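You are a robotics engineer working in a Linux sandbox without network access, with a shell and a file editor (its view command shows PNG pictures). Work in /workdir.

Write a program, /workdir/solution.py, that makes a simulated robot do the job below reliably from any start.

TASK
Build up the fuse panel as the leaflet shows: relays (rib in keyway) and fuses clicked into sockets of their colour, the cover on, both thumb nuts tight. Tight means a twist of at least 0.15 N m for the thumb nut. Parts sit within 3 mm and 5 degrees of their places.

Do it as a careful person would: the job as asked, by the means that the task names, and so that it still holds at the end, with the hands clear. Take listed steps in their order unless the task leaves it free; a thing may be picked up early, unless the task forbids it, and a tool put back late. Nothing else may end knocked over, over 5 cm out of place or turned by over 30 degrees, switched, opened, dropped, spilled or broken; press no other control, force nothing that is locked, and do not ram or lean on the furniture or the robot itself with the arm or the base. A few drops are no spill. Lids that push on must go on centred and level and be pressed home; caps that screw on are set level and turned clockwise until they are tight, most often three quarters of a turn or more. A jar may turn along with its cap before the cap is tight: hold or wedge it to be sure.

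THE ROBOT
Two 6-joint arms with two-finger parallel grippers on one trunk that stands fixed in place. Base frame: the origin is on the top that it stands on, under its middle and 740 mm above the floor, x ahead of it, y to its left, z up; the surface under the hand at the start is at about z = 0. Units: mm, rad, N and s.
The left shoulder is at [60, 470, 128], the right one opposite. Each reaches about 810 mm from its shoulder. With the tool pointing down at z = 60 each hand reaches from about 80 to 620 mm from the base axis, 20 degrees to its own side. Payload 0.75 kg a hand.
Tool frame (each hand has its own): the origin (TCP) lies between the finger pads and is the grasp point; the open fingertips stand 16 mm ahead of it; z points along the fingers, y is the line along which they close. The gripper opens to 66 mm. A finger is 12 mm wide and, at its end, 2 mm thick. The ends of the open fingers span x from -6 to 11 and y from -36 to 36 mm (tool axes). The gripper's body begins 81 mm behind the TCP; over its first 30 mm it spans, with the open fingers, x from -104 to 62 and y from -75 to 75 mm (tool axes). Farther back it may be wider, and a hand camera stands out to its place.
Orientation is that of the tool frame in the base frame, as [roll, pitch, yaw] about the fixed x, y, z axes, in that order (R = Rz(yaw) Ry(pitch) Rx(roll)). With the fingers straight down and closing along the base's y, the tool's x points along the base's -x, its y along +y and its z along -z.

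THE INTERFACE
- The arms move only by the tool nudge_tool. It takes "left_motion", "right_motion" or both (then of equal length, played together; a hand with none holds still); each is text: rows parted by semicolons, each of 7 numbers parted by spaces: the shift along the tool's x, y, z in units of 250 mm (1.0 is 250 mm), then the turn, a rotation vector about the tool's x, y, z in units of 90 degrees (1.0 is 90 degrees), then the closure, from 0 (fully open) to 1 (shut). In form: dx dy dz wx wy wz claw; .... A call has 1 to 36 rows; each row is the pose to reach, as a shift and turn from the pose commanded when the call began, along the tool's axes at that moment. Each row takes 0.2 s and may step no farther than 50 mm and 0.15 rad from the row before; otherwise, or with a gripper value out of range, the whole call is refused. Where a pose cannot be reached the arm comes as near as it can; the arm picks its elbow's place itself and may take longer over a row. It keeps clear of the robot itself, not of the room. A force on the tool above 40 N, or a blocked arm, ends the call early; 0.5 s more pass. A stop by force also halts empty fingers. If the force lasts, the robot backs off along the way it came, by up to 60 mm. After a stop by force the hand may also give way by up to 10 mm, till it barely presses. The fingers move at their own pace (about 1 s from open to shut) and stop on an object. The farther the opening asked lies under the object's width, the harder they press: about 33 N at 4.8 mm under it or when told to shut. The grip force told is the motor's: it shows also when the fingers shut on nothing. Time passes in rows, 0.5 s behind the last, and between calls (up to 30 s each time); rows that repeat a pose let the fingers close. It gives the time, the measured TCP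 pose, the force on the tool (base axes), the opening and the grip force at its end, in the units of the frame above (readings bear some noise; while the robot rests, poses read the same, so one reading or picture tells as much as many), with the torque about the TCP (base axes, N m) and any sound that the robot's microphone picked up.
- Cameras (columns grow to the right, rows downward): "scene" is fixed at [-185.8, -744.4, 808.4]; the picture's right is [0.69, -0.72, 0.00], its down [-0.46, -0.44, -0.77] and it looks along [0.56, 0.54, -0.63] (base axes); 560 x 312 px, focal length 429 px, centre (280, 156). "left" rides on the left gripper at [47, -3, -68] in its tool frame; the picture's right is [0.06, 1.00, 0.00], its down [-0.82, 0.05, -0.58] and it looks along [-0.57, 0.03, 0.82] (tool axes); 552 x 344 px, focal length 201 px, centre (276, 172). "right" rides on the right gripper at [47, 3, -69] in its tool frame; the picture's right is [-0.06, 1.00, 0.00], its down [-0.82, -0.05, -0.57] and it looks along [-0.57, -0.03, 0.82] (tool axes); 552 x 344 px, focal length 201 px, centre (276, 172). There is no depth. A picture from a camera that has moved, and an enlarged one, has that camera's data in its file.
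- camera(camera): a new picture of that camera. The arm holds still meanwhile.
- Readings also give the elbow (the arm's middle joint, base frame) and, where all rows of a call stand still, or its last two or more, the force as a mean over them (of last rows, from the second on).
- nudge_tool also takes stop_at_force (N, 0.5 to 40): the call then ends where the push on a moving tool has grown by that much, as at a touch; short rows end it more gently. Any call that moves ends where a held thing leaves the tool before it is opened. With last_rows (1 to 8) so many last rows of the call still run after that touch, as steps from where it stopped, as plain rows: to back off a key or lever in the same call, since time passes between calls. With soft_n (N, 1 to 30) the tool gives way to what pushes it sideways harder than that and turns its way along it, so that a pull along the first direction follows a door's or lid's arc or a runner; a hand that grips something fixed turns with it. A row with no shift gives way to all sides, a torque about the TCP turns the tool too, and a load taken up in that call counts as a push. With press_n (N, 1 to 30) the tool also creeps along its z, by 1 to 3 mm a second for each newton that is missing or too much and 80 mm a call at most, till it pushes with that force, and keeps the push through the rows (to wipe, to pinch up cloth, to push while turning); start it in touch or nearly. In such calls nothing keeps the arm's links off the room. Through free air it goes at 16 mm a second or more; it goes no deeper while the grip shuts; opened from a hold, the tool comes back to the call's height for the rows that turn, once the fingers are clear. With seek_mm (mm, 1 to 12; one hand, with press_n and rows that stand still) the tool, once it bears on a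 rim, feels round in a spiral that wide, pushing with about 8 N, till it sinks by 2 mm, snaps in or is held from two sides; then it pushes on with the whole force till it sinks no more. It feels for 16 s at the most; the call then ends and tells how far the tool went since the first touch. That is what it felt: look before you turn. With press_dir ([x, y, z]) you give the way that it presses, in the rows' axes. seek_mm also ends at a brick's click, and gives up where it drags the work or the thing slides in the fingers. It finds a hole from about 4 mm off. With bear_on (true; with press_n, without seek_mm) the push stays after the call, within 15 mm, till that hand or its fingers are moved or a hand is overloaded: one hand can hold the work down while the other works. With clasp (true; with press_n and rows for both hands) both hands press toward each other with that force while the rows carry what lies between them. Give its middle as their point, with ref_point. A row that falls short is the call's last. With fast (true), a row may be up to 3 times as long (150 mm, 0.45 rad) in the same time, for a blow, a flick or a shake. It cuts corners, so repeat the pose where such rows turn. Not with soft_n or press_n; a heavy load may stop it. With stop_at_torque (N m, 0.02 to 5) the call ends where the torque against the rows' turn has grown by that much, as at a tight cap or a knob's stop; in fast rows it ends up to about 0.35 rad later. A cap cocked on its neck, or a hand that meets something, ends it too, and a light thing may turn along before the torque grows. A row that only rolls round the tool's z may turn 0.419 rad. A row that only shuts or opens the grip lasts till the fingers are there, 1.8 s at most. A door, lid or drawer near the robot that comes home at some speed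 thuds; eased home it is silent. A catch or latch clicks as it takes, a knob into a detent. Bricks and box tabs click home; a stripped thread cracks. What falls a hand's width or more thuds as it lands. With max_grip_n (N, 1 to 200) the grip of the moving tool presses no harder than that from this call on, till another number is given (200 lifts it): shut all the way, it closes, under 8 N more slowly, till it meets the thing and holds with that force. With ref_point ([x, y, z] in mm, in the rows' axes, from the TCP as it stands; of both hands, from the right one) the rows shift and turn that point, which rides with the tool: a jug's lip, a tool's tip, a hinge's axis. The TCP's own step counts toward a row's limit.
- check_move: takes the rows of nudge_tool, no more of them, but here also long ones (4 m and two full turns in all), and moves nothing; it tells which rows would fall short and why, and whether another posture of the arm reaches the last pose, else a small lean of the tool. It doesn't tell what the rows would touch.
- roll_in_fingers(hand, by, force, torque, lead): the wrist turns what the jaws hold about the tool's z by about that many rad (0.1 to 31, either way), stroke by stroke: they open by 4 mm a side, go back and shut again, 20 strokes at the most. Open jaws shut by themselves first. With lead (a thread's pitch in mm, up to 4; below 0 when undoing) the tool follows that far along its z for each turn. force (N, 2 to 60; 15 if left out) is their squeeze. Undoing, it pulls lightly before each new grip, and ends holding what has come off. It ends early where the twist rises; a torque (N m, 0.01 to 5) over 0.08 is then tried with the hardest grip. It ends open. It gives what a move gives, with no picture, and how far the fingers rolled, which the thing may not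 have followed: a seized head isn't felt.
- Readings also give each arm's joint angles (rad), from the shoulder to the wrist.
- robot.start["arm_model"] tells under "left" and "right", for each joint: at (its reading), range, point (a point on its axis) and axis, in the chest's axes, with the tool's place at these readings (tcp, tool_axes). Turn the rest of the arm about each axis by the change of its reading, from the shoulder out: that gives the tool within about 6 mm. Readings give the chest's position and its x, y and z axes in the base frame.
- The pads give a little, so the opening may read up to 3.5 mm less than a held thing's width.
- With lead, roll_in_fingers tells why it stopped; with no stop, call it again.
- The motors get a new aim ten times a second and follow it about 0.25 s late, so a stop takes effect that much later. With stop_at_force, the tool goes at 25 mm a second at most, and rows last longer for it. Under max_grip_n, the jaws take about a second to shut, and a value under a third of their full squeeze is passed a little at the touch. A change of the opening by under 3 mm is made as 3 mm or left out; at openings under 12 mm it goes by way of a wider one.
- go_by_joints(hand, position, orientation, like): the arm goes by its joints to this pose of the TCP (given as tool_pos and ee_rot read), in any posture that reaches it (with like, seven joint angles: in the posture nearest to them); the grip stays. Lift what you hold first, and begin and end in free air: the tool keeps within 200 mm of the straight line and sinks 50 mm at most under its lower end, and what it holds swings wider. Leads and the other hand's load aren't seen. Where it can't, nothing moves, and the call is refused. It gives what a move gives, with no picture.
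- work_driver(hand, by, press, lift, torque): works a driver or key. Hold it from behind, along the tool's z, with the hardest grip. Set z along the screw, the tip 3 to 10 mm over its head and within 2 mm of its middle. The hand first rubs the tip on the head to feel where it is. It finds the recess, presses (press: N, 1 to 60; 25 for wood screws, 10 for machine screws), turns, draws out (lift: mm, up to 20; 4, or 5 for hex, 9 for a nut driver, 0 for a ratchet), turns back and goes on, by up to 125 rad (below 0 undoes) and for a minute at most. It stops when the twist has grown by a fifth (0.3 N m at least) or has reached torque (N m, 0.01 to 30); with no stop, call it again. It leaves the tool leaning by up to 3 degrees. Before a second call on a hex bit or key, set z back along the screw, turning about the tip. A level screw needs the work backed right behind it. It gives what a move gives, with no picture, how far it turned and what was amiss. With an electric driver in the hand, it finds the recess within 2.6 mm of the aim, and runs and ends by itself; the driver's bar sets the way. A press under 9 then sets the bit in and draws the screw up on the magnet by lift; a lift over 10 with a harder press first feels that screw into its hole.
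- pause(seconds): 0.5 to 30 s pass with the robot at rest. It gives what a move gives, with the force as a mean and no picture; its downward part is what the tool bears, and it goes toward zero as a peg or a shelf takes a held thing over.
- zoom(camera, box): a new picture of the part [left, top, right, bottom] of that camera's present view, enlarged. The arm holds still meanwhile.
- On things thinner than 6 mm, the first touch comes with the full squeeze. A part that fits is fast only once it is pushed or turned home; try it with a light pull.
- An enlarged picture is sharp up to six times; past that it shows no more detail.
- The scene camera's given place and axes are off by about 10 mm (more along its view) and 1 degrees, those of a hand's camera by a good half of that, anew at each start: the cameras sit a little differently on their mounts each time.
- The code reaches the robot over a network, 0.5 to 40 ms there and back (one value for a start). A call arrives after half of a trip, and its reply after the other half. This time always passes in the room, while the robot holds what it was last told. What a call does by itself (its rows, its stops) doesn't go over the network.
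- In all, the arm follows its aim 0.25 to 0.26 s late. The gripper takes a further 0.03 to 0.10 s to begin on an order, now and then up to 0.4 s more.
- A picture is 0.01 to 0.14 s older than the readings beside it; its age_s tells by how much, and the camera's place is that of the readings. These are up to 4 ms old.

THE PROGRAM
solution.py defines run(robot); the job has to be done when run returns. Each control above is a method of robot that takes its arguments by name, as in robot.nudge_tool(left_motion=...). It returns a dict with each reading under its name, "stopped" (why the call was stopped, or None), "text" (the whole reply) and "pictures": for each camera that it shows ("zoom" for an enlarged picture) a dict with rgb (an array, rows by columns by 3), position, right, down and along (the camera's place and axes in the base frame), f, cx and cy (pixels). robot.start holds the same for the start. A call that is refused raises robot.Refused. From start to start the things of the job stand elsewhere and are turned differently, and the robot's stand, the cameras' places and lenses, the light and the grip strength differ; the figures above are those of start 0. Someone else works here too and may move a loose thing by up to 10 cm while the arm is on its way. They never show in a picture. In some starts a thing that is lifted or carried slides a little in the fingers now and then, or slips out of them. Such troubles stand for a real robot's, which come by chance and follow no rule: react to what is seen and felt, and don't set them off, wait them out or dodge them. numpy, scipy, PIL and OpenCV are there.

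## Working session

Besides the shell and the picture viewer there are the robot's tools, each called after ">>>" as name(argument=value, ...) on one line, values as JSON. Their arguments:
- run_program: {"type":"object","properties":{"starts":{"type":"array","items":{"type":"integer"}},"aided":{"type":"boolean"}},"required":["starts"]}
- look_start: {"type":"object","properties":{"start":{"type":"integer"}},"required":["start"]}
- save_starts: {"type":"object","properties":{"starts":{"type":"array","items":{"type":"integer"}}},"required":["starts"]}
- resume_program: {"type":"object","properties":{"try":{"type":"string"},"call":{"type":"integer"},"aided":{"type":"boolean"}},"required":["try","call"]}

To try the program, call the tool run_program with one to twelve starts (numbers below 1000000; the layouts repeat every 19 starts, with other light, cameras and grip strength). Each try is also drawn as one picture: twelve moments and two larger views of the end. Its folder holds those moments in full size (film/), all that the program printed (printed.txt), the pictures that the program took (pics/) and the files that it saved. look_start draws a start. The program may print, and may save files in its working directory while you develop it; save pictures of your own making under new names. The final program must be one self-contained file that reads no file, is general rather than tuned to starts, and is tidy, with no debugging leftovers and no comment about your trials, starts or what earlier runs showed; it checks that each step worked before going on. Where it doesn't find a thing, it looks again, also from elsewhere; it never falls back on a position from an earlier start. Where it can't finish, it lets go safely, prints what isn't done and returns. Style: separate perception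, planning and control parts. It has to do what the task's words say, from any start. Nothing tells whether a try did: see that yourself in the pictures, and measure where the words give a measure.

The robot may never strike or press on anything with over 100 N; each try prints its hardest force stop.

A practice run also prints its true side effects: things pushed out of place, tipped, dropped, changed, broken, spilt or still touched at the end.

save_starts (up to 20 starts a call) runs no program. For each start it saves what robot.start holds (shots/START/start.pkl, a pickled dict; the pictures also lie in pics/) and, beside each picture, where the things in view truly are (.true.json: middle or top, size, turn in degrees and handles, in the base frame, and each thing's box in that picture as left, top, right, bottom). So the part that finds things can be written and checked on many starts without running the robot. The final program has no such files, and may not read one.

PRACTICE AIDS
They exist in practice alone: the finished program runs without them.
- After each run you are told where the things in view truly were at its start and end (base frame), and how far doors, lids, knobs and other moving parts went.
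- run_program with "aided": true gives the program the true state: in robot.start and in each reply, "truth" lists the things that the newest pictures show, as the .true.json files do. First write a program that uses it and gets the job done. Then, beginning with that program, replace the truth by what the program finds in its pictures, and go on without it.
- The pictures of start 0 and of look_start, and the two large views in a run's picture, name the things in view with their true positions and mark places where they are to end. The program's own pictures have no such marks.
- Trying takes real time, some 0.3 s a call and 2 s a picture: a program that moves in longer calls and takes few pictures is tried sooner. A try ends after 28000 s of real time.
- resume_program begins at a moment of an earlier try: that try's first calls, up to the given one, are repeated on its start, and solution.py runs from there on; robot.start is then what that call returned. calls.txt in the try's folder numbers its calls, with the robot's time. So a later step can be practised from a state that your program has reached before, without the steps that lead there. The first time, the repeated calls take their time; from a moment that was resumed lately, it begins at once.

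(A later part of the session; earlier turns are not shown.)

View /workdir/tmp/g.png

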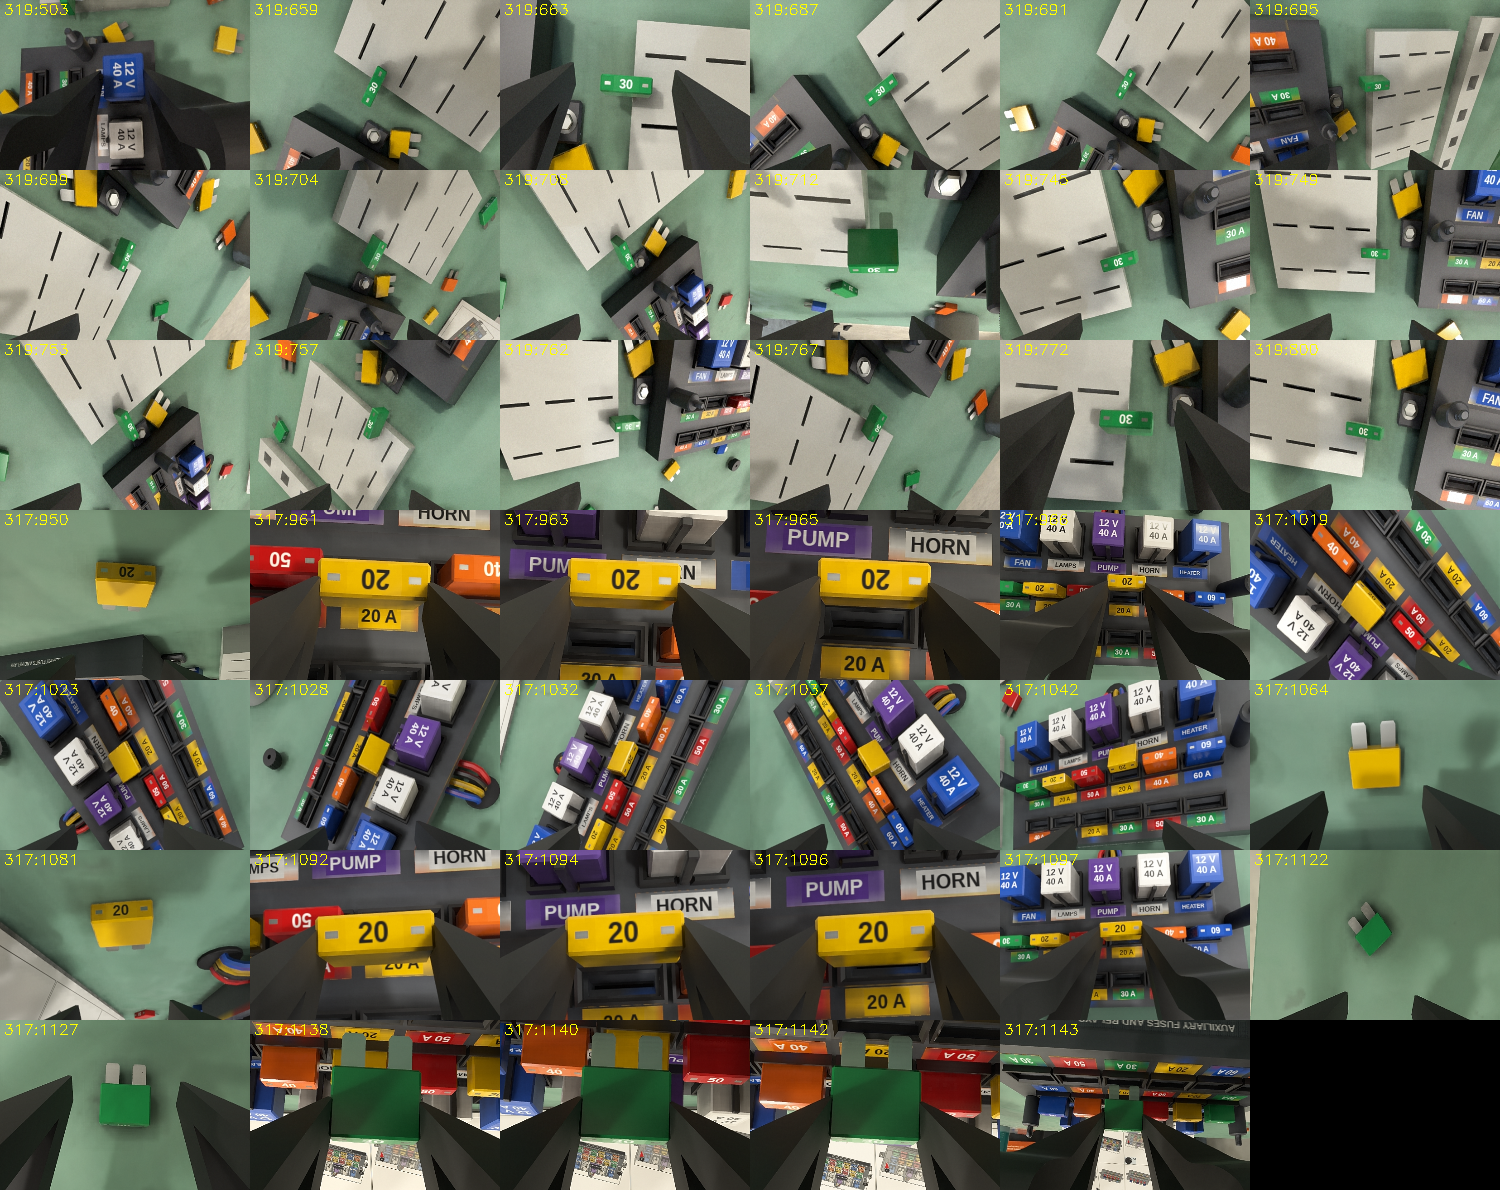

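>>> run_program(starts=[328,329,330,331,332,333,334,335,336,337,338,339])

```text
start 328: the program ran to its end; ended at 2272 s after 1652 calls; force stops 0; side effects: none; picture: runs/066_start328/film.png
truly, at the start (base frame, mm): panel cover middle [451.0, -484.0, 29.0], turned -176.0 degrees; blue relay middle [87.0, 109.0, 14.0], turned 133.0 degrees; white relay middle [242.0, 115.0, 15.0], turned 166.0 degrees; purple relay middle [451.0, 154.0, 14.0], turned -135.0 degrees; white relay middle [532.0, 232.0, 14.0], turned 173.0 degrees; blue relay middle [130.0, 298.0, 14.0], turned 17.0 degrees; green blade fuse middle [525.0, 383.0, 5.0], turned 67.0 degrees; yellow blade fuse middle [329.0, 440.0, 5.0], turned 111.0 degrees; red blade fuse middle [460.0, 33.0, 5.0], turned 120.0 degrees; yellow blade fuse middle [320.0, 282.0, 5.0], turned 178.0 degrees; orange blade fuse middle [102.0, 44.0, 5.0], turned 112.0 degrees; blue blade fuse middle [188.0, 101.0, 5.0], turned 122.0 degrees; orange blade fuse middle [15.0, 180.0, 5.0], turned 150.0 degrees; blue blade fuse middle [186.0, 178.0, 5.0], turned 142.0 degrees; yellow blade fuse middle [456.0, 254.0, 5.0], turned -98.0 degrees; green blade fuse middle [428.0, -32.0, 5.0], turned -121.0 degrees
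truly, at the end (base frame, mm): panel cover middle [275.0, -50.0, 59.0], turned -90.0 degrees; blue relay middle [314.0, -139.0, 42.0], turned -90.0 degrees; white relay middle [314.0, -6.0, 42.0], turned -90.0 degrees; purple relay middle [314.0, -50.0, 41.0], turned -90.0 degrees; white relay middle [314.0, -95.0, 42.0], turned -90.0 degrees; blue relay middle [314.0, 39.0, 41.0], turned -90.0 degrees; green blade fuse middle [226.0, -69.0, 39.0], turned 90.0 degrees; yellow blade fuse middle [264.0, -69.0, 39.0], turned 90.0 degrees; red blade fuse middle [226.0, -106.0, 38.0], turned 90.0 degrees; yellow blade fuse middle [226.0, -31.0, 39.0], turned -90.0 degrees; blue blade fuse middle [226.0, 5.0, 39.0], turned 90.0 degrees; orange blade fuse middle [226.0, 43.0, 39.0], turned 90.0 degrees; yellow blade fuse middle [264.0, 5.0, 39.0], turned 90.0 degrees; green blade fuse middle [226.0, -142.0, 39.0], turned 90.0 degrees; red blade fuse middle [264.0, -31.0, 39.0], turned 90.0 degrees; green blade fuse middle [264.0, 43.0, 39.0], turned 90.0 degrees
Trouble: the red fuse slipped from the fingers.
The fuse panel is built up.

start 329: the program ran to its end; ended at 2249 s after 1623 calls; force stops 0; side effects: none; picture: runs/066_start329/film.png
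truly, at the start (base frame, mm): panel cover middle [422.0, -480.0, 29.0], turned -164.0 degrees; blue relay middle [296.0, 376.0, 14.0], turned -143.0 degrees; white relay middle [431.0, 208.0, 14.0], turned 102.0 degrees; purple relay middle [450.0, 27.0, 14.0], turned 79.0 degrees; white relay middle [651.0, 211.0, 14.0], turned -115.0 degrees; blue relay middle [72.0, 130.0, 14.0], turned -146.0 degrees; green blade fuse middle [427.0, 161.0, 5.0], turned 179.0 degrees; yellow blade fuse middle [231.0, 62.0, 5.0], turned 138.0 degrees; red blade fuse middle [557.0, 196.0, 5.0], turned -107.0 degrees; yellow blade fuse middle [140.0, -104.0, 5.0], turned -165.0 degrees; orange blade fuse middle [406.0, 374.0, 5.0], turned 51.0 degrees; blue blade fuse middle [58.0, 246.0, 5.0], turned -62.0 degrees; orange blade fuse middle [423.0, 87.0, 5.0], turned 18.0 degrees; blue blade fuse middle [84.0, 20.0, 5.0], turned -125.0 degrees; yellow blade fuse middle [142.0, 294.0, 5.0], turned -14.0 degrees; green blade fuse middle [158.0, 27.0, 5.0], turned 162.0 degrees
truly, at the end (base frame, mm): panel cover middle [275.0, -100.0, 59.0], turned -90.0 degrees; blue relay middle [314.0, -189.0, 42.0], turned -90.0 degrees; white relay middle [314.0, -145.0, 42.0], turned -90.0 degrees; purple relay middle [314.0, -100.0, 42.0], turned -90.0 degrees; white relay middle [314.0, -56.0, 42.0], turned -90.0 degrees; blue relay middle [314.0, -11.0, 42.0], turned -90.0 degrees; green blade fuse middle [226.0, -118.0, 39.0], turned 90.0 degrees; yellow blade fuse middle [226.0, -81.0, 39.0], turned 90.0 degrees; red blade fuse middle [264.0, -81.0, 39.0], turned 90.0 degrees; yellow blade fuse middle [264.0, -118.0, 39.0], turned 90.0 degrees; orange blade fuse middle [264.0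, -156.0, 39.0], turned 90.0 degrees; blue blade fuse middle [264.0, -193.0, 39.0], turned 90.0 degrees; orange blade fuse middle [226.0, -7.0, 39.0], turned 90.0 degrees; blue blade fuse middle [226.0, -44.0, 38.0], turned 90.0 degrees; yellow blade fuse middle [264.0, -45.0, 39.0], turned 90.0 degrees; green blade fuse middle [226.0, -192.0, 39.0], turned 90.0 degrees
Trouble: the white relay does not lie as expected.
The fuse panel is built up.

start 330: the program ran to its end; ended at 2361 s after 1666 calls; force stops 0; side effects: none; picture: runs/066_start330/film.png
truly, at the start (base frame, mm): panel cover middle [331.0, -376.0, 29.0], turned -168.0 degrees; blue relay middle [518.0, 247.0, 14.0], turned 101.0 degrees; white relay middle [494.0, 399.0, 14.0], turned -54.0 degrees; purple relay middle [476.0, 16.0, 14.0], turned -37.0 degrees; white relay middle [368.0, 396.0, 14.0], turned 45.0 degrees; blue relay middle [62.0, 293.0, 14.0], turned -21.0 degrees; green blade fuse middle [290.0, 106.0, 10.0], turned 78.0 degrees; yellow blade fuse middle [110.0, 7.0, 5.0], turned -99.0 degrees; red blade fuse middle [123.0, -77.0, 5.0], turned -153.0 degrees; yellow blade fuse middle [429.0, 114.0, 5.0], turned 49.0 degrees; orange blade fuse middle [283.0, 416.0, 5.0], turned 145.0 degrees; blue blade fuse middle [436.0, -56.0, 5.0], turned 58.0 degrees; orange blade fuse middle [149.0, 87.0, 5.0], turned 45.0 degrees; blue blade fuse middle [40.0, 146.0, 5.0], turned 141.0 degrees; yellow blade fuse middle [258.0, 119.0, 5.0], turned -112.0 degrees; green blade fuse middle [207.0, 439.0, 5.0], turned -56.0 degrees
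truly, at the end (base frame, mm): panel cover middle [275.0, -50.0, 59.0], turned -90.0 degrees; blue relay middle [314.0, -139.0, 41.0], turned -90.0 degrees; white relay middle [314.0, -94.0, 41.0], turned -90.0 degrees; purple relay middle [315.0, -50.0, 41.0], turned -90.0 degrees; white relay middle [314.0, -5.0, 41.0], turned -90.0 degrees; blue relay middle [314.0, 39.0, 41.0], turned -90.0 degrees; green blade fuse middle [226.0, -143.0, 39.0], turned 90.0 degrees; yellow blade fuse middle [264.0, -68.0, 38.0], turned 90.0 degrees; red blade fuse middle [226.0, -105.0, 39.0], turned 90.0 degrees; yellow blade fuse middle [264.0, 6.0, 39.0], turned 90.0 degrees; orange blade fuse middle [264.0, -106.0, 38.0], turned 90.0 degrees; blue blade fuse middle [226.0, 6.0, 39.0], turned 90.0 degrees; blue blade fuse middle [264.0, -142.0, 39.0], turned 90.0 degrees; yellow blade fuse middle [226.0, -32.0, 38.0], turned 90.0 degrees; green blade fuse middle [226.0, -68.0, 38.0], turned 90.0 degrees; thumb nut middle [275.0, 74.0, 77.0], turned -170.0 degrees
The fuse panel is built up.

start 331: the program ran to its end; ended at 2853 s after 2039 calls; force stops 0; side effects: aux cover is still touched; picture: runs/066_start331/film.png
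truly, at the start (base frame, mm): panel cover middle [386.0, -476.0, 29.0], turned 42.0 degrees; blue relay middle [514.0, 385.0, 14.0], turned 47.0 degrees; white relay middle [425.0, 108.0, 14.0], turned -133.0 degrees; purple relay middle [220.0, 406.0, 14.0], turned -149.0 degrees; white relay middle [311.0, 385.0, 14.0], turned -26.0 degrees; blue relay middle [69.0, 68.0, 14.0], turned 89.0 degrees; green blade fuse middle [395.0, 180.0, 5.0], turned -180.0 degrees; yellow blade fuse middle [285.0, 446.0, 5.0], turned -156.0 degrees; red blade fuse middle [122.0, -120.0, 5.0], turned 33.0 degrees; yellow blade fuse middle [440.0, 233.0, 5.0], turned 144.0 degrees; orange blade fuse middle [523.0, 204.0, 5.0], turned 126.0 degrees; blue blade fuse middle [522.0, 282.0, 5.0], turned 47.0 degrees; orange blade fuse middle [445.0, 17.0, 5.0], turned -156.0 degrees; blue blade fuse middle [413.0, 268.0, 5.0], turned 163.0 degrees; yellow blade fuse middle [440.0, -177.0, 5.0], turned 82.0 degrees; green blade fuse middle [299.0, 124.0, 6.0], turned -69.0 degrees
truly, at the end (base frame, mm): panel cover middle [132.0, 31.0, 45.0], turned 85.0 degrees; blue relay middle [314.0, 39.0, 41.0], turned -90.0 degrees; white relay middle [314.0, -95.0, 41.0], turned -90.0 degrees; purple relay middle [314.0, -50.0, 42.0], turned -90.0 degrees; white relay middle [314.0, -5.0, 41.0], turned -90.0 degrees; blue relay middle [314.0, -139.0, 42.0], turned -90.0 degrees; green blade fuse middle [226.0, -68.0, 39.0], turned 90.0 degrees; yellow blade fuse middle [264.0, -69.0, 39.0], turned 90.0 degrees; red blade fuse middle [264.0, -32.0, 39.0], turned 90.0 degrees; yellow blade fuse middle [264.0, 6.0, 39.0], turned 90.0 degrees; orange blade fuse middle [226.0, 43.0, 38.0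], turned 90.0 degrees; blue blade fuse middle [226.0, 5.0, 39.0], turned 90.0 degrees; orange blade fuse middle [264.0, -105.0, 39.0], turned 90.0 degrees; blue blade fuse middle [264.0, -143.0, 39.0], turned 90.0 degrees; yellow blade fuse middle [226.0, -31.0, 38.0], turned 90.0 degrees; green blade fuse middle [226.0, -143.0, 39.0], turned 90.0 degrees
Trouble: the dark cover does not go into its place.
Trouble: the fingers missed the dark cover.
Trouble: the dark cover does not lie as expected.
Trouble: the dark cover does not lie as expected.
Trouble: the fingers missed the dark cover.
Trouble: the fingers missed the dark cover.
Trouble: the fingers missed the dark cover.
Trouble: the dark cover does not lie as expected.
Trouble: the fingers missed the dark cover.
Trouble: the dark cover does not lie as expected.
Trouble: the fingers missed the dark cover.
Trouble: the fingers missed the dark cover.
Trouble: the dark cover does not lie as expected.
Trouble: the dark cover does not lie as expected.
Trouble: the fingers missed the dark cover.
Trouble: the fingers missed the dark cover.
Trouble: the dark cover does not lie as expected.
Trouble: the fingers missed the dark cover.
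Trouble: the fingers missed the dark cover.
Trouble: the fingers missed the dark cover.
Trouble: the dark cover does not lie as expected.
Trouble: the dark cover does not lie as expected.
Trouble: the fingers missed the dark cover.
Trouble: the dark cover does not lie as expected.
Trouble: the fingers missed the dark cover.
Trouble: the fingers missed the dark cover.
Trouble: the fingers missed the dark cover.
Trouble: the dark cover does not lie as expected.
Trouble: the fingers missed the dark cover.
Trouble: the fingers missed the dark cover.
Trouble: the fingers missed the dark cover.
Trouble: the dark cover does not lie as expected.
Trouble: the dark cover does not lie as expected.
Trouble: the fingers missed the dark cover.
Trouble: the fingers missed the dark cover.
Trouble: the fingers missed the dark cover.
Trouble: the fingers missed the dark cover.
Trouble: the fingers missed the dark cover.
Trouble: the fingers missed the dark cover.
Trouble: the fingers missed the dark cover.
Trouble: the dark cover does not lie as expected.
Trouble: the dark cover does not lie as expected.
Trouble: the fingers missed the dark cover.
Not done: cover; right thumb nut; left thumb nut.

start 332: the program ran to its end; ended at 2525 s after 1767 calls; force stops 0; side effects: none; picture: runs/066_start332/film.png
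truly, at the start (base frame, mm): panel cover middle [292.0, -469.0, 29.0], turned 63.0 degrees; blue relay middle [449.0, 223.0, 14.0], turned -26.0 degrees; white relay middle [524.0, 373.0, 14.0], turned -33.0 degrees; purple relay middle [426.0, 309.0, 27.0], turned -90.0 degrees; green blade fuse middle [417.0, 140.0, 5.0], turned -96.0 degrees; yellow blade fuse middle [299.0, 395.0, 5.0], turned 38.0 degrees; red blade fuse middle [544.0, 195.0, 5.0], turned -144.0 degrees; yellow blade fuse middle [427.0, 53.0, 5.0], turned -25.0 degrees; blue blade fuse middle [299.0, 108.0, 8.0], turned -168.0 degrees; orange blade fuse middle [418.0, -8.0, 5.0], turned 159.0 degrees; blue blade fuse middle [355.0, 120.0, 5.0], turned -177.0 degrees; yellow blade fuse middle [396.0, -74.0, 6.0], turned -62.0 degrees; green blade fuse middle [390.0, 414.0, 5.0], turned 140.0 degrees; red blade fuse middle [150.0, 29.0, 5.0], turned 161.0 degrees; green blade fuse middle [227.0, 422.0, 5.0], turned 120.0 degrees; thumb nut middle [440.0, -126.0, 8.0], turned -33.0 degrees
truly, at the end (base frame, mm): panel cover middle [275.0, -51.0, 59.0], turned 90.0 degrees; blue relay middle [314.0, -139.0, 41.0], turned -90.0 degrees; white relay middle [314.0, -95.0, 42.0], turned -90.0 degrees; purple relay middle [315.0, -50.0, 41.0], turned -90.0 degrees; white relay middle [314.0, -6.0, 41.0], turned -90.0 degrees; blue relay middle [314.0, 39.0, 41.0], turned -90.0 degrees; green blade fuse middle [226.0, -142.0, 39.0], turned 90.0 degrees; yellow blade fuse middle [264.0, 6.0, 39.0], turned 90.0 degrees; red blade fuse middle [264.0, -32.0, 38.0], turned 90.0 degrees; yellow blade fuse middle [264.0, -68.0, 39.0], turned 90.0 degrees; orange blade fuse middle [226.0, 43.0,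 39.0], turned 90.0 degrees; blue blade fuse middle [226.0, 5.0, 39.0], turned 90.0 degrees; orange blade fuse middle [264.0, -106.0, 39.0], turned 90.0 degrees; blue blade fuse middle [264.0, -143.0, 39.0], turned 90.0 degrees; yellow blade fuse middle [226.0, -32.0, 39.0], turned 90.0 degrees; green blade fuse middle [264.0, 43.0, 39.0], turned 90.0 degrees
Trouble: the blue relay does not lie as expected.
Trouble: the fingers missed the orange fuse.
Trouble: the fingers missed the orange fuse.
Trouble: the blue fuse does not lie as expected.
Trouble: the blue fuse does not lie as expected.
Trouble: the blue fuse does not lie as expected.
Trouble: the blue fuse does not lie as expected.
Trouble: the blue fuse does not lie as expected.
Trouble: the blue fuse does not lie as expected.
The fuse panel is built up.

start 333: the program ran to its end; ended at 2348 s after 1754 calls; force stops 0; side effects: none; picture: runs/066_start333/film.png
truly, at the start (base frame, mm): panel cover middle [409.0, -497.0, 29.0], turned 27.0 degrees; blue relay middle [82.0, -38.0, 14.0], turned -110.0 degrees; white relay middle [272.0, 355.0, 14.0], turned -65.0 degrees; purple relay middle [81.0, 203.0, 14.0], turned -61.0 degrees; white relay middle [116.0, 334.0, 14.0], turned -176.0 degrees; blue relay middle [368.0, 177.0, 14.0], turned -88.0 degrees; green blade fuse middle [495.0, 219.0, 5.0], turned 20.0 degrees; yellow blade fuse middle [44.0, -100.0, 5.0], turned -55.0 degrees; red blade fuse middle [77.0, 114.0, 5.0], turned 123.0 degrees; yellow blade fuse middle [352.0, 121.0, 5.0], turned -75.0 degrees; orange blade fuse middle [365.0, -54.0, 5.0], turned 63.0 degrees; blue blade fuse middle [205.0, 68.0, 5.0], turned -154.0 degrees; orange blade fuse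 middle [441.0, 169.0, 5.0], turned -178.0 degrees; blue blade fuse middle [427.0, 356.0, 5.0], turned 6.0 degrees; yellow blade fuse middle [86.0, 49.0, 5.0], turned 37.0 degrees; green blade fuse middle [126.0, 276.0, 5.0], turned 69.0 degrees
truly, at the end (base frame, mm): panel cover middle [225.0, -101.0, 59.0], turned 90.0 degrees; blue relay middle [264.0, -189.0, 42.0], turned -90.0 degrees; white relay middle [264.0, -145.0, 42.0], turned -90.0 degrees; purple relay middle [264.0, -100.0, 41.0], turned -90.0 degrees; white relay middle [264.0, -56.0, 41.0], turned -90.0 degrees; blue relay middle [264.0, -11.0, 41.0], turned -90.0 degrees; green blade fuse middle [214.0, -8.0, 39.0], turned 90.0 degrees; yellow blade fuse middle [214.0, -119.0, 39.0], turned 90.0 degrees; red blade fuse middle [214.0, -82.0, 39.0], turned 90.0 degrees; yellow blade fuse middle [214.0, -44.0, 38.0], turned 90.0 degrees; orange blade fuse middle [176.0, -7.0, 39.0], turned -90.0 degrees; blue blade fuse middle [176.0, -44.0, 38.0], turned -90.0 degrees; orange blade fuse middle [214.0, -156.0, 39.0], turned 90.0 degrees; blue blade fuse middle [214.0, -192.0, 39.0], turned 90.0 degrees; yellow blade fuse middle [176.0, -82.0, 39.0], turned 90.0 degrees; green blade fuse middle [176.0, -193.0, 39.0], turned 90.0 degrees
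Trouble: the green fuse does not go into its place.
The fuse panel is built up.

start 334: the program ran to its end; ended at 2520 s after 1741 calls; force stops 0; side effects: none; picture: runs/066_start334/film.png
truly, at the start (base frame, mm): panel cover middle [359.0, -451.0, 29.0], turned -12.0 degrees; blue relay middle [404.0, 386.0, 14.0], turned -79.0 degrees; white relay middle [181.0, 417.0, 14.0], turned 45.0 degrees; purple relay middle [608.0, 263.0, 14.0], turned -45.0 degrees; blue relay middle [397.0, 107.0, 14.0], turned -24.0 degrees; green blade fuse middle [98.0, 31.0, 5.0], turned 171.0 degrees; yellow blade fuse middle [257.0, 107.0, 10.0], turned -4.0 degrees; red blade fuse middle [397.0, 40.0, 5.0], turned -32.0 degrees; yellow blade fuse middle [377.0, 457.0, 5.0], turned 171.0 degrees; orange blade fuse middle [81.0, 152.0, 5.0], turned -128.0 degrees; blue blade fuse middle [332.0, 103.0, 5.0], turned -179.0 degrees; orange blade fuse middle [458.0, 127.0, 5.0], turned -133.0 degrees; blue blade fuse middle [160.0, 17.0, 5.0], turned -85.0 degrees; yellow blade fuse middle [463.0, 265.0, 5.0], turned -170.0 degrees; green blade fuse middle [182.0, 143.0, 5.0], turned -16.0 degrees; red blade fuse middle [532.0, 160.0, 5.0], turned -125.0 degrees
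truly, at the end (base frame, mm): panel cover middle [274.0, -51.0, 59.0], turned 90.0 degrees; blue relay middle [314.0, 39.0, 41.0], turned -90.0 degrees; white relay middle [314.0, -6.0, 42.0], turned -90.0 degrees; purple relay middle [314.0, -50.0, 41.0], turned -90.0 degrees; white relay middle [314.0, -95.0, 41.0], turned -90.0 degrees; blue relay middle [314.0, -139.0, 42.0], turned -90.0 degrees; green blade fuse middle [226.0, -69.0, 39.0], turned 90.0 degrees; yellow blade fuse middle [226.0, -32.0, 39.0], turned 90.0 degrees; red blade fuse middle [264.0, -31.0, 39.0], turned 90.0 degrees; yellow blade fuse middle [264.0, 6.0, 38.0], turned 90.0 degrees; orange blade fuse middle [264.0, -106.0, 39.0], turned 90.0 degrees; blue blade fuse middle [264.0, -142.0, 38.0], turned 90.0 degrees; orange blade fuse middle [226.0, 43.0, 39.0], turned 90.0 degrees; blue blade fuse middle [226.0, 5.0, 38.0], turned 90.0 degrees; yellow blade fuse middle [264.0, -69.0, 39.0], turned 90.0 degrees; red blade fuse middle [226.0, -106.0, 39.0], turned 90.0 degrees
Trouble: the rib of the blue relay is on another side.
Trouble: the purple relay slipped from the fingers.
Trouble: the purple relay does not lie as expected.
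The fuse panel is built up.

start 335: the program ran to its end; ended at 2420 s after 1712 calls; force stops 0; side effects: none; picture: runs/066_start335/film.png
truly, at the start (base frame, mm): panel cover middle [285.0, -404.0, 29.0], turned 87.0 degrees; blue relay middle [52.0, 214.0, 14.0], turned -152.0 degrees; white relay middle [100.0, 128.0, 14.0], turned -49.0 degrees; purple relay middle [334.0, 433.0, 14.0], turned -41.0 degrees; white relay middle [338.0, 373.0, 14.0], turned 141.0 degrees; blue relay middle [422.0, 228.0, 14.0], turned 153.0 degrees; green blade fuse middle [399.0, 4.0, 5.0], turned 6.0 degrees; yellow blade fuse middle [164.0, 132.0, 5.0], turned -154.0 degrees; red blade fuse middle [426.0, 164.0, 5.0], turned 26.0 degrees; yellow blade fuse middle [132.0, 221.0, 5.0], turned -104.0 degrees; orange blade fuse middle [534.0, 262.0, 5.0], turned 50.0 degrees; blue blade fuse middle [405.0, 446.0, 5.0], turned 114.0 degrees; orange blade fuse middle [385.0, -121.0, 5.0], turned 176.0 degrees; blue blade fuse middle [102.0, 11.0, 5.0], turned 50.0 degrees; yellow blade fuse middle [606.0, 263.0, 5.0], turned -87.0 degrees; green blade fuse middle [194.0, 424.0, 5.0], turned -37.0 degrees
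truly, at the end (base frame, mm): panel cover middle [275.0, -50.0, 59.0], turned 90.0 degrees; blue relay middle [314.0, -139.0, 41.0], turned -90.0 degrees; white relay middle [314.0, -95.0, 41.0], turned -90.0 degrees; purple relay middle [314.0, -50.0, 41.0], turned -90.0 degrees; white relay middle [314.0, -6.0, 41.0], turned -90.0 degrees; blue relay middle [314.0, 39.0, 41.0], turned -90.0 degrees; green blade fuse middle [226.0, -68.0, 39.0], turned 90.0 degrees; red blade fuse middle [264.0, -31.0, 38.0], turned 90.0 degrees; yellow blade fuse middle [264.0, 6.0, 39.0], turned 90.0 degrees; orange blade fuse middle [264.0, -106.0, 38.0], turned 90.0 degrees; blue blade fuse middle [264.0, -142.0, 39.0], turned 90.0 degrees; orange blade fuse middle [226.0, 43.0, 39.0], turned 90.0 degrees; blue blade fuse middle [226.0, 6.0, 38.0], turned 90.0 degrees; yellow blade fuse middle [226.0, -32.0, 39.0], turned 90.0 degrees; red blade fuse middle [226.0, -106.0, 39.0], turned 90.0 degrees; green blade fuse middle [264.0, 42.0, 39.0], turned 90.0 degrees
Trouble: the orange fuse in row 3, place 6 from the right did not click.
The fuse panel is built up.

start 336: the program ran to its end; ended at 2465 s after 1801 calls; force stops 0; side effects: none; picture: runs/066_start336/film.png
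truly, at the start (base frame, mm): panel cover middle [447.0, -463.0, 29.0], turned -134.0 degrees; blue relay middle [216.0, 420.0, 14.0], turned -36.0 degrees; white relay middle [411.0, 21.0, 14.0], turned -145.0 degrees; purple relay middle [366.0, 399.0, 14.0], turned -78.0 degrees; white relay middle [455.0, 408.0, 14.0], turned 146.0 degrees; blue relay middle [48.0, 166.0, 14.0], turned 170.0 degrees; green blade fuse middle [14.0, 262.0, 5.0], turned 60.0 degrees; yellow blade fuse middle [133.0, 147.0, 5.0], turned -157.0 degrees; red blade fuse middle [288.0, 128.0, 5.0], turned -1.0 degrees; yellow blade fuse middle [355.0, 286.0, 5.0], turned -87.0 degrees; orange blade fuse middle [522.0, 361.0, 5.0], turned 11.0 degrees; blue blade fuse middle [339.0, 107.0, 5.0], turned 101.0 degrees; orange blade fuse middle [292.0, 369.0, 5.0], turned 171.0 degrees; blue blade fuse middle [127.0, -45.0, 5.0], turned 124.0 degrees; yellow blade fuse middle [481.0, 229.0, 5.0], turned 32.0 degrees; green blade fuse middle [407.0, 268.0, 5.0], turned 136.0 degrees
truly, at the end (base frame, mm): panel cover middle [276.0, -51.0, 59.0], turned -90.0 degrees; blue relay middle [314.0, -139.0, 42.0], turned -90.0 degrees; white relay middle [314.0, -6.0, 42.0], turned -90.0 degrees; purple relay middle [314.0, -50.0, 41.0], turned -90.0 degrees; white relay middle [314.0, -95.0, 42.0], turned -90.0 degrees; blue relay middle [314.0, 39.0, 41.0], turned -90.0 degrees; green blade fuse middle [226.0, -69.0, 39.0], turned 90.0 degrees; yellow blade fuse middle [264.0, 6.0, 39.0], turned 90.0 degrees; red blade fuse middle [264.0, -31.0, 39.0], turned 90.0 degrees; yellow blade fuse middle [226.0, -32.0, 39.0], turned 90.0 degrees; orange blade fuse middle [226.0, 42.0, 39.0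], turned 90.0 degrees; blue blade fuse middle [226.0, 6.0, 39.0], turned 90.0 degrees; orange blade fuse middle [264.0, -106.0, 38.0], turned 90.0 degrees; blue blade fuse middle [264.0, -143.0, 39.0], turned 90.0 degrees; yellow blade fuse middle [264.0, -69.0, 39.0], turned 90.0 degrees; green blade fuse middle [226.0, -143.0, 39.0], turned 90.0 degrees
Trouble: the white relay slipped from the fingers.
Trouble: the white relay does not lie as expected.
Trouble: the white relay slipped from the fingers.
Trouble: the rib of the blue relay is on another side.
Trouble: the yellow fuse slipped from the fingers.
The fuse panel is built up.

start 337: the program ran to its end; ended at 2456 s after 1752 calls; force stops 0; side effects: none; picture: runs/066_start337/film.png
truly, at the start (base frame, mm): panel cover middle [293.0, -562.0, 29.0], turned 41.0 degrees; blue relay middle [501.0, 219.0, 14.0], turned -55.0 degrees; white relay middle [255.0, 58.0, 15.0], turned 1.0 degrees; purple relay middle [358.0, 322.0, 14.0], turned 146.0 degrees; white relay middle [434.0, 372.0, 14.0], turned -124.0 degrees; blue relay middle [108.0, 84.0, 14.0], turned -56.0 degrees; green blade fuse middle [282.0, 433.0, 5.0], turned -49.0 degrees; yellow blade fuse middle [59.0, 319.0, 5.0], turned 133.0 degrees; red blade fuse middle [122.0, 343.0, 5.0], turned -171.0 degrees; yellow blade fuse middle [69.0, 198.0, 5.0], turned 18.0 degrees; orange blade fuse middle [226.0, 403.0, 5.0], turned -16.0 degrees; blue blade fuse middle [114.0, -91.0, 5.0], turned 118.0 degrees; orange blade fuse middle [330.0, -188.0, 5.0], turned -122.0 degrees; blue blade fuse middle [371.0, 200.0, 5.0], turned 105.0 degrees; yellow blade fuse middle [221.0, 326.0, 5.0], turned 3.0 degrees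; green blade fuse middle [364.0, -105.0, 5.0], turned 58.0 degrees
truly, at the end (base frame, mm): panel cover middle [225.0, -100.0, 59.0], turned 90.0 degrees; blue relay middle [264.0, -189.0, 41.0], turned -90.0 degrees; white relay middle [264.0, -56.0, 42.0], turned -90.0 degrees; purple relay middle [264.0, -100.0, 41.0], turned -90.0 degrees; white relay middle [264.0, -144.0, 41.0], turned -90.0 degrees; blue relay middle [264.0, -11.0, 41.0], turned -90.0 degrees; green blade fuse middle [176.0, -193.0, 39.0], turned 90.0 degrees; yellow blade fuse middle [176.0, -82.0, 39.0], turned 90.0 degrees; orange blade fuse middle [176.0, -7.0, 38.0], turned -90.0 degrees; blue blade fuse middle [176.0, -44.0, 39.0], turned -90.0 degrees; orange blade fuse middle [214.0, -156.0, 39.0], turned 90.0 degrees; blue blade fuse middle [214.0, -192.0, 39.0], turned 90.0 degrees; yellow blade fuse middle [214.0, -44.0, 39.0], turned 90.0 degrees; green blade fuse middle [176.0, -118.0, 39.0], turned 90.0 degrees; red blade fuse middle [214.0, -81.0, 39.0], turned 90.0 degrees; green blade fuse middle [214.0, -7.0, 39.0], turned 90.0 degrees
Trouble: the blue relay does not lie as expected.
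Trouble: the rib of the purple relay is on another side.
Trouble: the white relay does not lie as expected.
The fuse panel is built up.

start 338: the program ran to its end; ended at 2623 s after 1839 calls; force stops 0; side effects: none; picture: runs/066_start338/film.png
truly, at the start (base frame, mm): panel cover middle [456.0, -461.0, 29.0], turned 26.0 degrees; blue relay middle [87.0, -35.0, 14.0], turned -137.0 degrees; white relay middle [414.0, 221.0, 14.0], turned 130.0 degrees; purple relay middle [248.0, 447.0, 14.0], turned -152.0 degrees; white relay middle [530.0, 200.0, 14.0], turned -15.0 degrees; blue relay middle [92.0, 331.0, 14.0], turned 162.0 degrees; green blade fuse middle [120.0, 186.0, 5.0], turned 33.0 degrees; yellow blade fuse middle [309.0, 109.0, 5.0], turned -65.0 degrees; red blade fuse middle [421.0, -114.0, 5.0], turned 146.0 degrees; yellow blade fuse middle [452.0, 92.0, 5.0], turned -105.0 degrees; orange blade fuse middle [442.0, 162.0, 5.0], turned 15.0 degrees; blue blade fuse middle [48.0, 244.0, 5.0], turned -23.0 degrees; orange blade fuse middle [76.0, 39.0, 5.0], turned -16.0 degrees; blue blade fuse middle [181.0, -96.0, 5.0], turned 173.0 degrees; yellow blade fuse middle [156.0, 26.0, 5.0], turned 133.0 degrees; green blade fuse middle [253.0, 141.0, 25.0], turned 90.0 degrees
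truly, at the end (base frame, mm): panel cover middle [275.0, -50.0, 59.0], turned 90.0 degrees; blue relay middle [314.0, 39.0, 41.0], turned -90.0 degrees; white relay middle [314.0, -94.0, 41.0], turned -90.0 degrees; purple relay middle [314.0, -50.0, 41.0], turned -90.0 degrees; white relay middle [314.0, -6.0, 41.0], turned -90.0 degrees; blue relay middle [314.0, -139.0, 41.0], turned -90.0 degrees; green blade fuse middle [226.0, -143.0, 39.0], turned 90.0 degrees; yellow blade fuse middle [226.0, -31.0, 39.0], turned 90.0 degrees; red blade fuse middle [226.0, -105.0, 39.0], turned 90.0 degrees; yellow blade fuse middle [264.0, 5.0, 39.0], turned 90.0 degrees; orange blade fuse middle [264.0, -106.0, 39.0], turned 90.0 degrees; orange blade fuse middle [226.0, 43.0, 39.0], turned 90.0 degrees; blue blade fuse middle [226.0, 6.0, 39.0], turned 90.0 degrees; green blade fuse middle [264.0, 42.0, 38.0], turned -90.0 degrees; red blade fuse middle [264.0, -32.0, 39.0], turned 90.0 degrees; green blade fuse middle [226.0, -68.0, 39.0], turned 90.0 degrees
Trouble: the fingers missed the blue relay.
Trouble: the fingers missed the blue relay.
Trouble: the green fuse slipped from the fingers.
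Trouble: the fingers missed the blue fuse.
Trouble: the fingers missed the blue fuse.
The fuse panel is built up.

start 339: the program ran to its end; ended at 2139 s after 1580 calls; force stops 0; side effects: none; picture: runs/066_start339/film.png
truly, at the start (base frame, mm): panel cover middle [301.0, -284.0, 29.0], turned -175.0 degrees; blue relay middle [78.0, 324.0, 14.0], turned 16.0 degrees; white relay middle [415.0, 359.0, 14.0], turned -112.0 degrees; purple relay middle [598.0, 376.0, 14.0], turned 1.0 degrees; white relay middle [417.0, 276.0, 14.0], turned 44.0 degrees; blue relay middle [504.0, 513.0, 14.0], turned -47.0 degrees; green blade fuse middle [116.0, 224.0, 5.0], turned -57.0 degrees; yellow blade fuse middle [536.0, 331.0, 5.0], turned 92.0 degrees; red blade fuse middle [477.0, 345.0, 5.0], turned -63.0 degrees; yellow blade fuse middle [343.0, 204.0, 5.0], turned -3.0 degrees; orange blade fuse middle [434.0, 52.0, 5.0], turned -145.0 degrees; blue blade fuse middle [106.0, 95.0, 5.0], turned 153.0 degrees; orange blade fuse middle [437.0, -19.0, 5.0], turned 85.0 degrees; blue blade fuse middle [153.0, 155.0, 5.0], turned -151.0 degrees; yellow blade fuse middle [218.0, 520.0, 5.0], turned 169.0 degrees; green blade fuse middle [184.0, 225.0, 5.0], turned 80.0 degrees
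truly, at the end (base frame, mm): panel cover middle [275.0, 50.0, 59.0], turned 90.0 degrees; blue relay middle [314.0, -39.0, 41.0], turned -90.0 degrees; white relay middle [314.0, 6.0, 41.0], turned -90.0 degrees; purple relay middle [314.0, 50.0, 41.0], turned -90.0 degrees; white relay middle [314.0, 95.0, 41.0], turned -90.0 degrees; blue relay middle [314.0, 139.0, 42.0], turned -90.0 degrees; green blade fuse middle [264.0, 143.0, 39.0], turned 90.0 degrees; yellow blade fuse middle [226.0, 69.0, 39.0], turned 90.0 degrees; red blade fuse middle [226.0, -6.0, 39.0], turned -90.0 degrees; yellow blade fuse middle [264.0, 106.0, 38.0], turned 90.0 degrees; orange blade fuse middle [226.0, 142.0, 39.0], turned 90.0 degrees; blue blade fuse middle [264.0, -42.0, 39.0], turned 90.0 degrees; orange blade fuse middle [264.0, -6.0, 39.0], turned 90.0 degrees; blue blade fuse middle [226.0, 106.0, 39.0], turned 90.0 degrees; yellow blade fuse middle [264.0, 32.0, 38.0], turned 90.0 degrees; green blade fuse middle [226.0, -42.0, 39.0], turned 90.0 degrees
Trouble: the yellow fuse does not lie as expected.
The fuse panel is built up.
```

View /workdir/runs/066_start331/film.png

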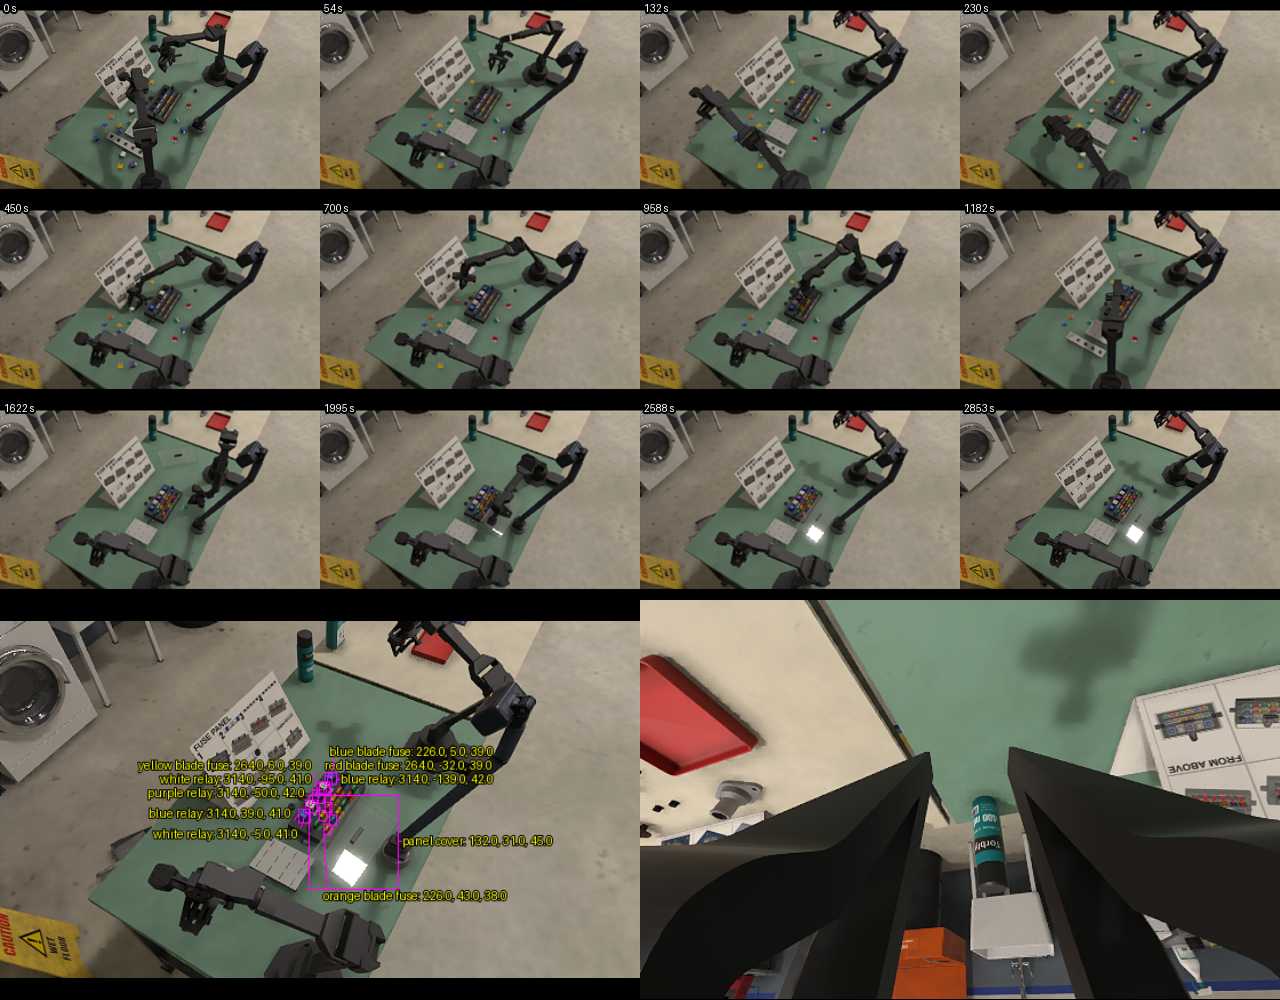

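```bash
cd /workdir; awk 'NR>1230 && NR<1680 && $4!="nudge_tool"' runs/066_start331/calls.txt | awk '{printf "%s %d %s | ", $1,$2,substr($4,1,2)} END{print ""}'; sed -n 100,110p src/2_shapes.py; sed -n '272,290p' src/7_moves.py; grep -n "COVER" src/[4-7]*.py
```

```text
1238 1668 go | 1240 1673 go | 1242 1678 pa | 1243 1678 zo | 1244 1709 go | 1247 1712 zo | 1260 1725 go | 1263 1729 pa | 1264 1729 zo | 1265 1731 go | 1267 1733 pa | 1268 1733 zo | 1269 1734 go | 1271 1739 pa | 1272 1739 zo | 1273 1740 go | 1275 1743 pa | 1276 1743 zo | 1277 1744 go | 1279 1753 pa | 1280 1753 zo | 1281 1753 go | 1283 1757 pa | 1284 1757 zo | 1285 1763 go | 1288 1770 zo | 1294 1776 go | 1302 1787 go | 1304 1793 go | 1307 1799 zo | 1313 1805 go | 1316 1812 zo | 1318 1813 zo | 1320 1814 zo | 1321 1815 zo | 1336 1830 go | 1348 1845 go | 1351 1851 pa | 1352 1851 zo | 1353 1852 go | 1356 1855 zo | 1369 1866 go | 1372 1871 zo | 1374 1872 zo | 1376 1873 zo | 1377 1874 zo | 1386 1883 zo | 1388 1884 zo | 1390 1885 zo | 1391 1886 zo | 1408 1901 zo | 1410 1902 zo | 1412 1903 zo | 1413 1904 zo | 1426 1918 go | 1431 1924 go | 1433 1926 pa | 1434 1926 zo | 1435 1927 go | 1438 1929 zo | 1445 1936 go | 1447 1938 pa | 1448 1938 zo | 1449 1939 go | 1451 1945 go | 1454 1951 zo | 1456 1953 go | 1458 1956 pa | 1459 1956 zo | 1460 1957 go | 1463 1960 zo | 1465 1962 go | 1467 1967 pa | 1468 1967 zo | 1469 1968 go | 1471 1973 go | 1474 1978 zo | 1480 1984 go | 1482 1987 pa | 1483 1987 zo | 1484 1988 go | 1487 1991 zo | 1495 1998 go | 1497 2001 pa | 1498 2001 zo | 1499 2002 go | 1502 2004 zo | 1507 2009 go | 1509 2011 pa | 1510 2011 zo | 1511 2013 go | 1513 2018 go | 1516 2024 zo | 1518 2026 go | 1520 2029 pa | 1521 2029 zo | 1522 2035 go | 1524 2041 go | 1527 2047 zo | 1532 2053 go | 1534 2055 pa | 1535 2055 zo |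 1536 2057 go | 1538 2060 pa | 1539 2060 zo | 1540 2060 zo | 1541 2062 go | 1543 2065 pa | 1544 2065 zo | 1545 2066 go | 1547 2070 go | 1550 2076 zo | 1552 2079 go | 1554 2081 pa | 1555 2081 zo | 1556 2087 go | 1558 2093 go | 1561 2100 zo | 1569 2107 go | 1571 2111 pa | 1572 2111 zo | 1573 2112 go | 1575 2118 go | 1578 2124 zo | 1586 2132 go | 1588 2134 pa | 1589 2134 zo | 1590 2140 go | 1592 2146 go | 1595 2152 zo | 1597 2154 go | 1599 2156 pa | 1600 2156 zo | 1601 2162 go | 1604 2168 zo | 1606 2171 go | 1608 2174 pa | 1609 2174 zo | 1610 2180 go | 1613 2185 zo | 1618 2191 go | 1620 2193 pa | 1621 2193 zo | 1622 2195 go | 1625 2199 zo | 1632 2206 go | 1634 2208 pa | 1635 2208 zo | 1636 2210 go | 1638 2215 go | 1641 2221 zo | 1643 2223 go | 1645 2225 pa | 1646 2225 zo | 1647 2227 go | 1649 2231 pa | 1650 2231 zo | 1651 2231 zo | 1652 2233 go | 1654 2236 pa | 1655 2236 zo | 1656 2237 go | 1658 2242 go | 1661 2248 zo | 1667 2254 go | 1669 2257 pa | 1670 2257 zo | 1671 2258 go | 1674 2261 zo | 
# The cover is clear: its frame lies in its dark handle, y along it.
COVER = Kind("cover", bevelled((14, 60, 20), 1.68), [], [(UP, 47, 1)], np.pi,
             [Box((-7, -30, -10), (7, 30, 10)), Box((-79, -140, -47), (79, 140, -10))])

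# Things that only stand in the way. The leaflet is a tent.
RACKS = [Kind("rack", bevelled((*size, RACK_HEIGHT), 0), [], [(UP, RACK_HEIGHT / 2, 1)], np.pi)
         for size in ((168, 120), (260, 48))]
LEAFLET = Kind("leaflet", np.array([[x, y, z] for x, z in ((-95, 0), (95, 0), (0, 282)) for y in (-210, 210)]),
               [], [(UP, 0, 1)], np.pi,
               [Box((0, -210, 0), (60, 210, 298), frame(rot(Z, turn) @ rot(Y, 0.325), rot(Z, turn) @ [-95, 0, 0]))
                for turn in (0, np.pi)])
def free_place(arm, obstacles, scene):
    """A pose on a free patch of the table at which the arm can let go of its load."""
    load = arm.load
    held = arm.held.pose[:3, :3]
    rests = [(rot(Z, turn) @ R @ rot(Z, spin), height) for R, height, _ in load.kind.rests
             for turn in deg(np.arange(0, 360, 30)) for spin in (0, np.pi) if spin == 0 or load.kind is FUSE]
    rests.sort(key=lambda rest: rest[1] / 10 + gap(frame(rest[0]), frame(held))[1] / 3)
    planner = MovePlanner(arm.held, {arm: obstacles}, scene)
    for R, height in rests:
        for _, spot in planner.free_spots(16):
            pose = frame(R, [spot[0], spot[1], height])
            tool = pose @ inv(load.pose)
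            if from_above(tool) and not scene.distrust(tool):
                if access(arm, shifted(tool, 2 * Z), obstacles, [arm.width + 12], 0.1):
                    return pose
    raise Trouble(f"there is no place for the {load}")
src/5_scene.py:24:        return boxes + [box for thing in self.fitted() for box in thing.boxes()[:2 if thing.kind is COVER else 1]]
src/5_scene.py:72:        boxes = self.panel_boxes()[:1] + [thing.boxes()[-1] for thing in self.racks() + self.of_kind(COVER)]
src/5_scene.py:78:        away = {other: norm(other.place - thing.place) for other in self.things if other.kind is not COVER}
src/5_scene.py:99:        covers = [cover for cover in find_things(views, "dark", [COVER], self.table)
src/5_scene.py:109:        for thing in self.fixtures + self.of_kind(COVER):
src/5_scene.py:118:        if self.missing(self.things)["dark", COVER]:
src/5_scene.py:121:        found, kept = [], self.of_kind(COVER)
src/5_scene.py:151:            bare_panel = self.panel_boxes()[:1] if self.of_kind(COVER) else []
src/7_moves.py:33:FITTING_HOLDS[COVER] = [Hold(COVER, axis, rot(axis, lean) @ -Z, -5 * Z, 2 * abs(lean))
```

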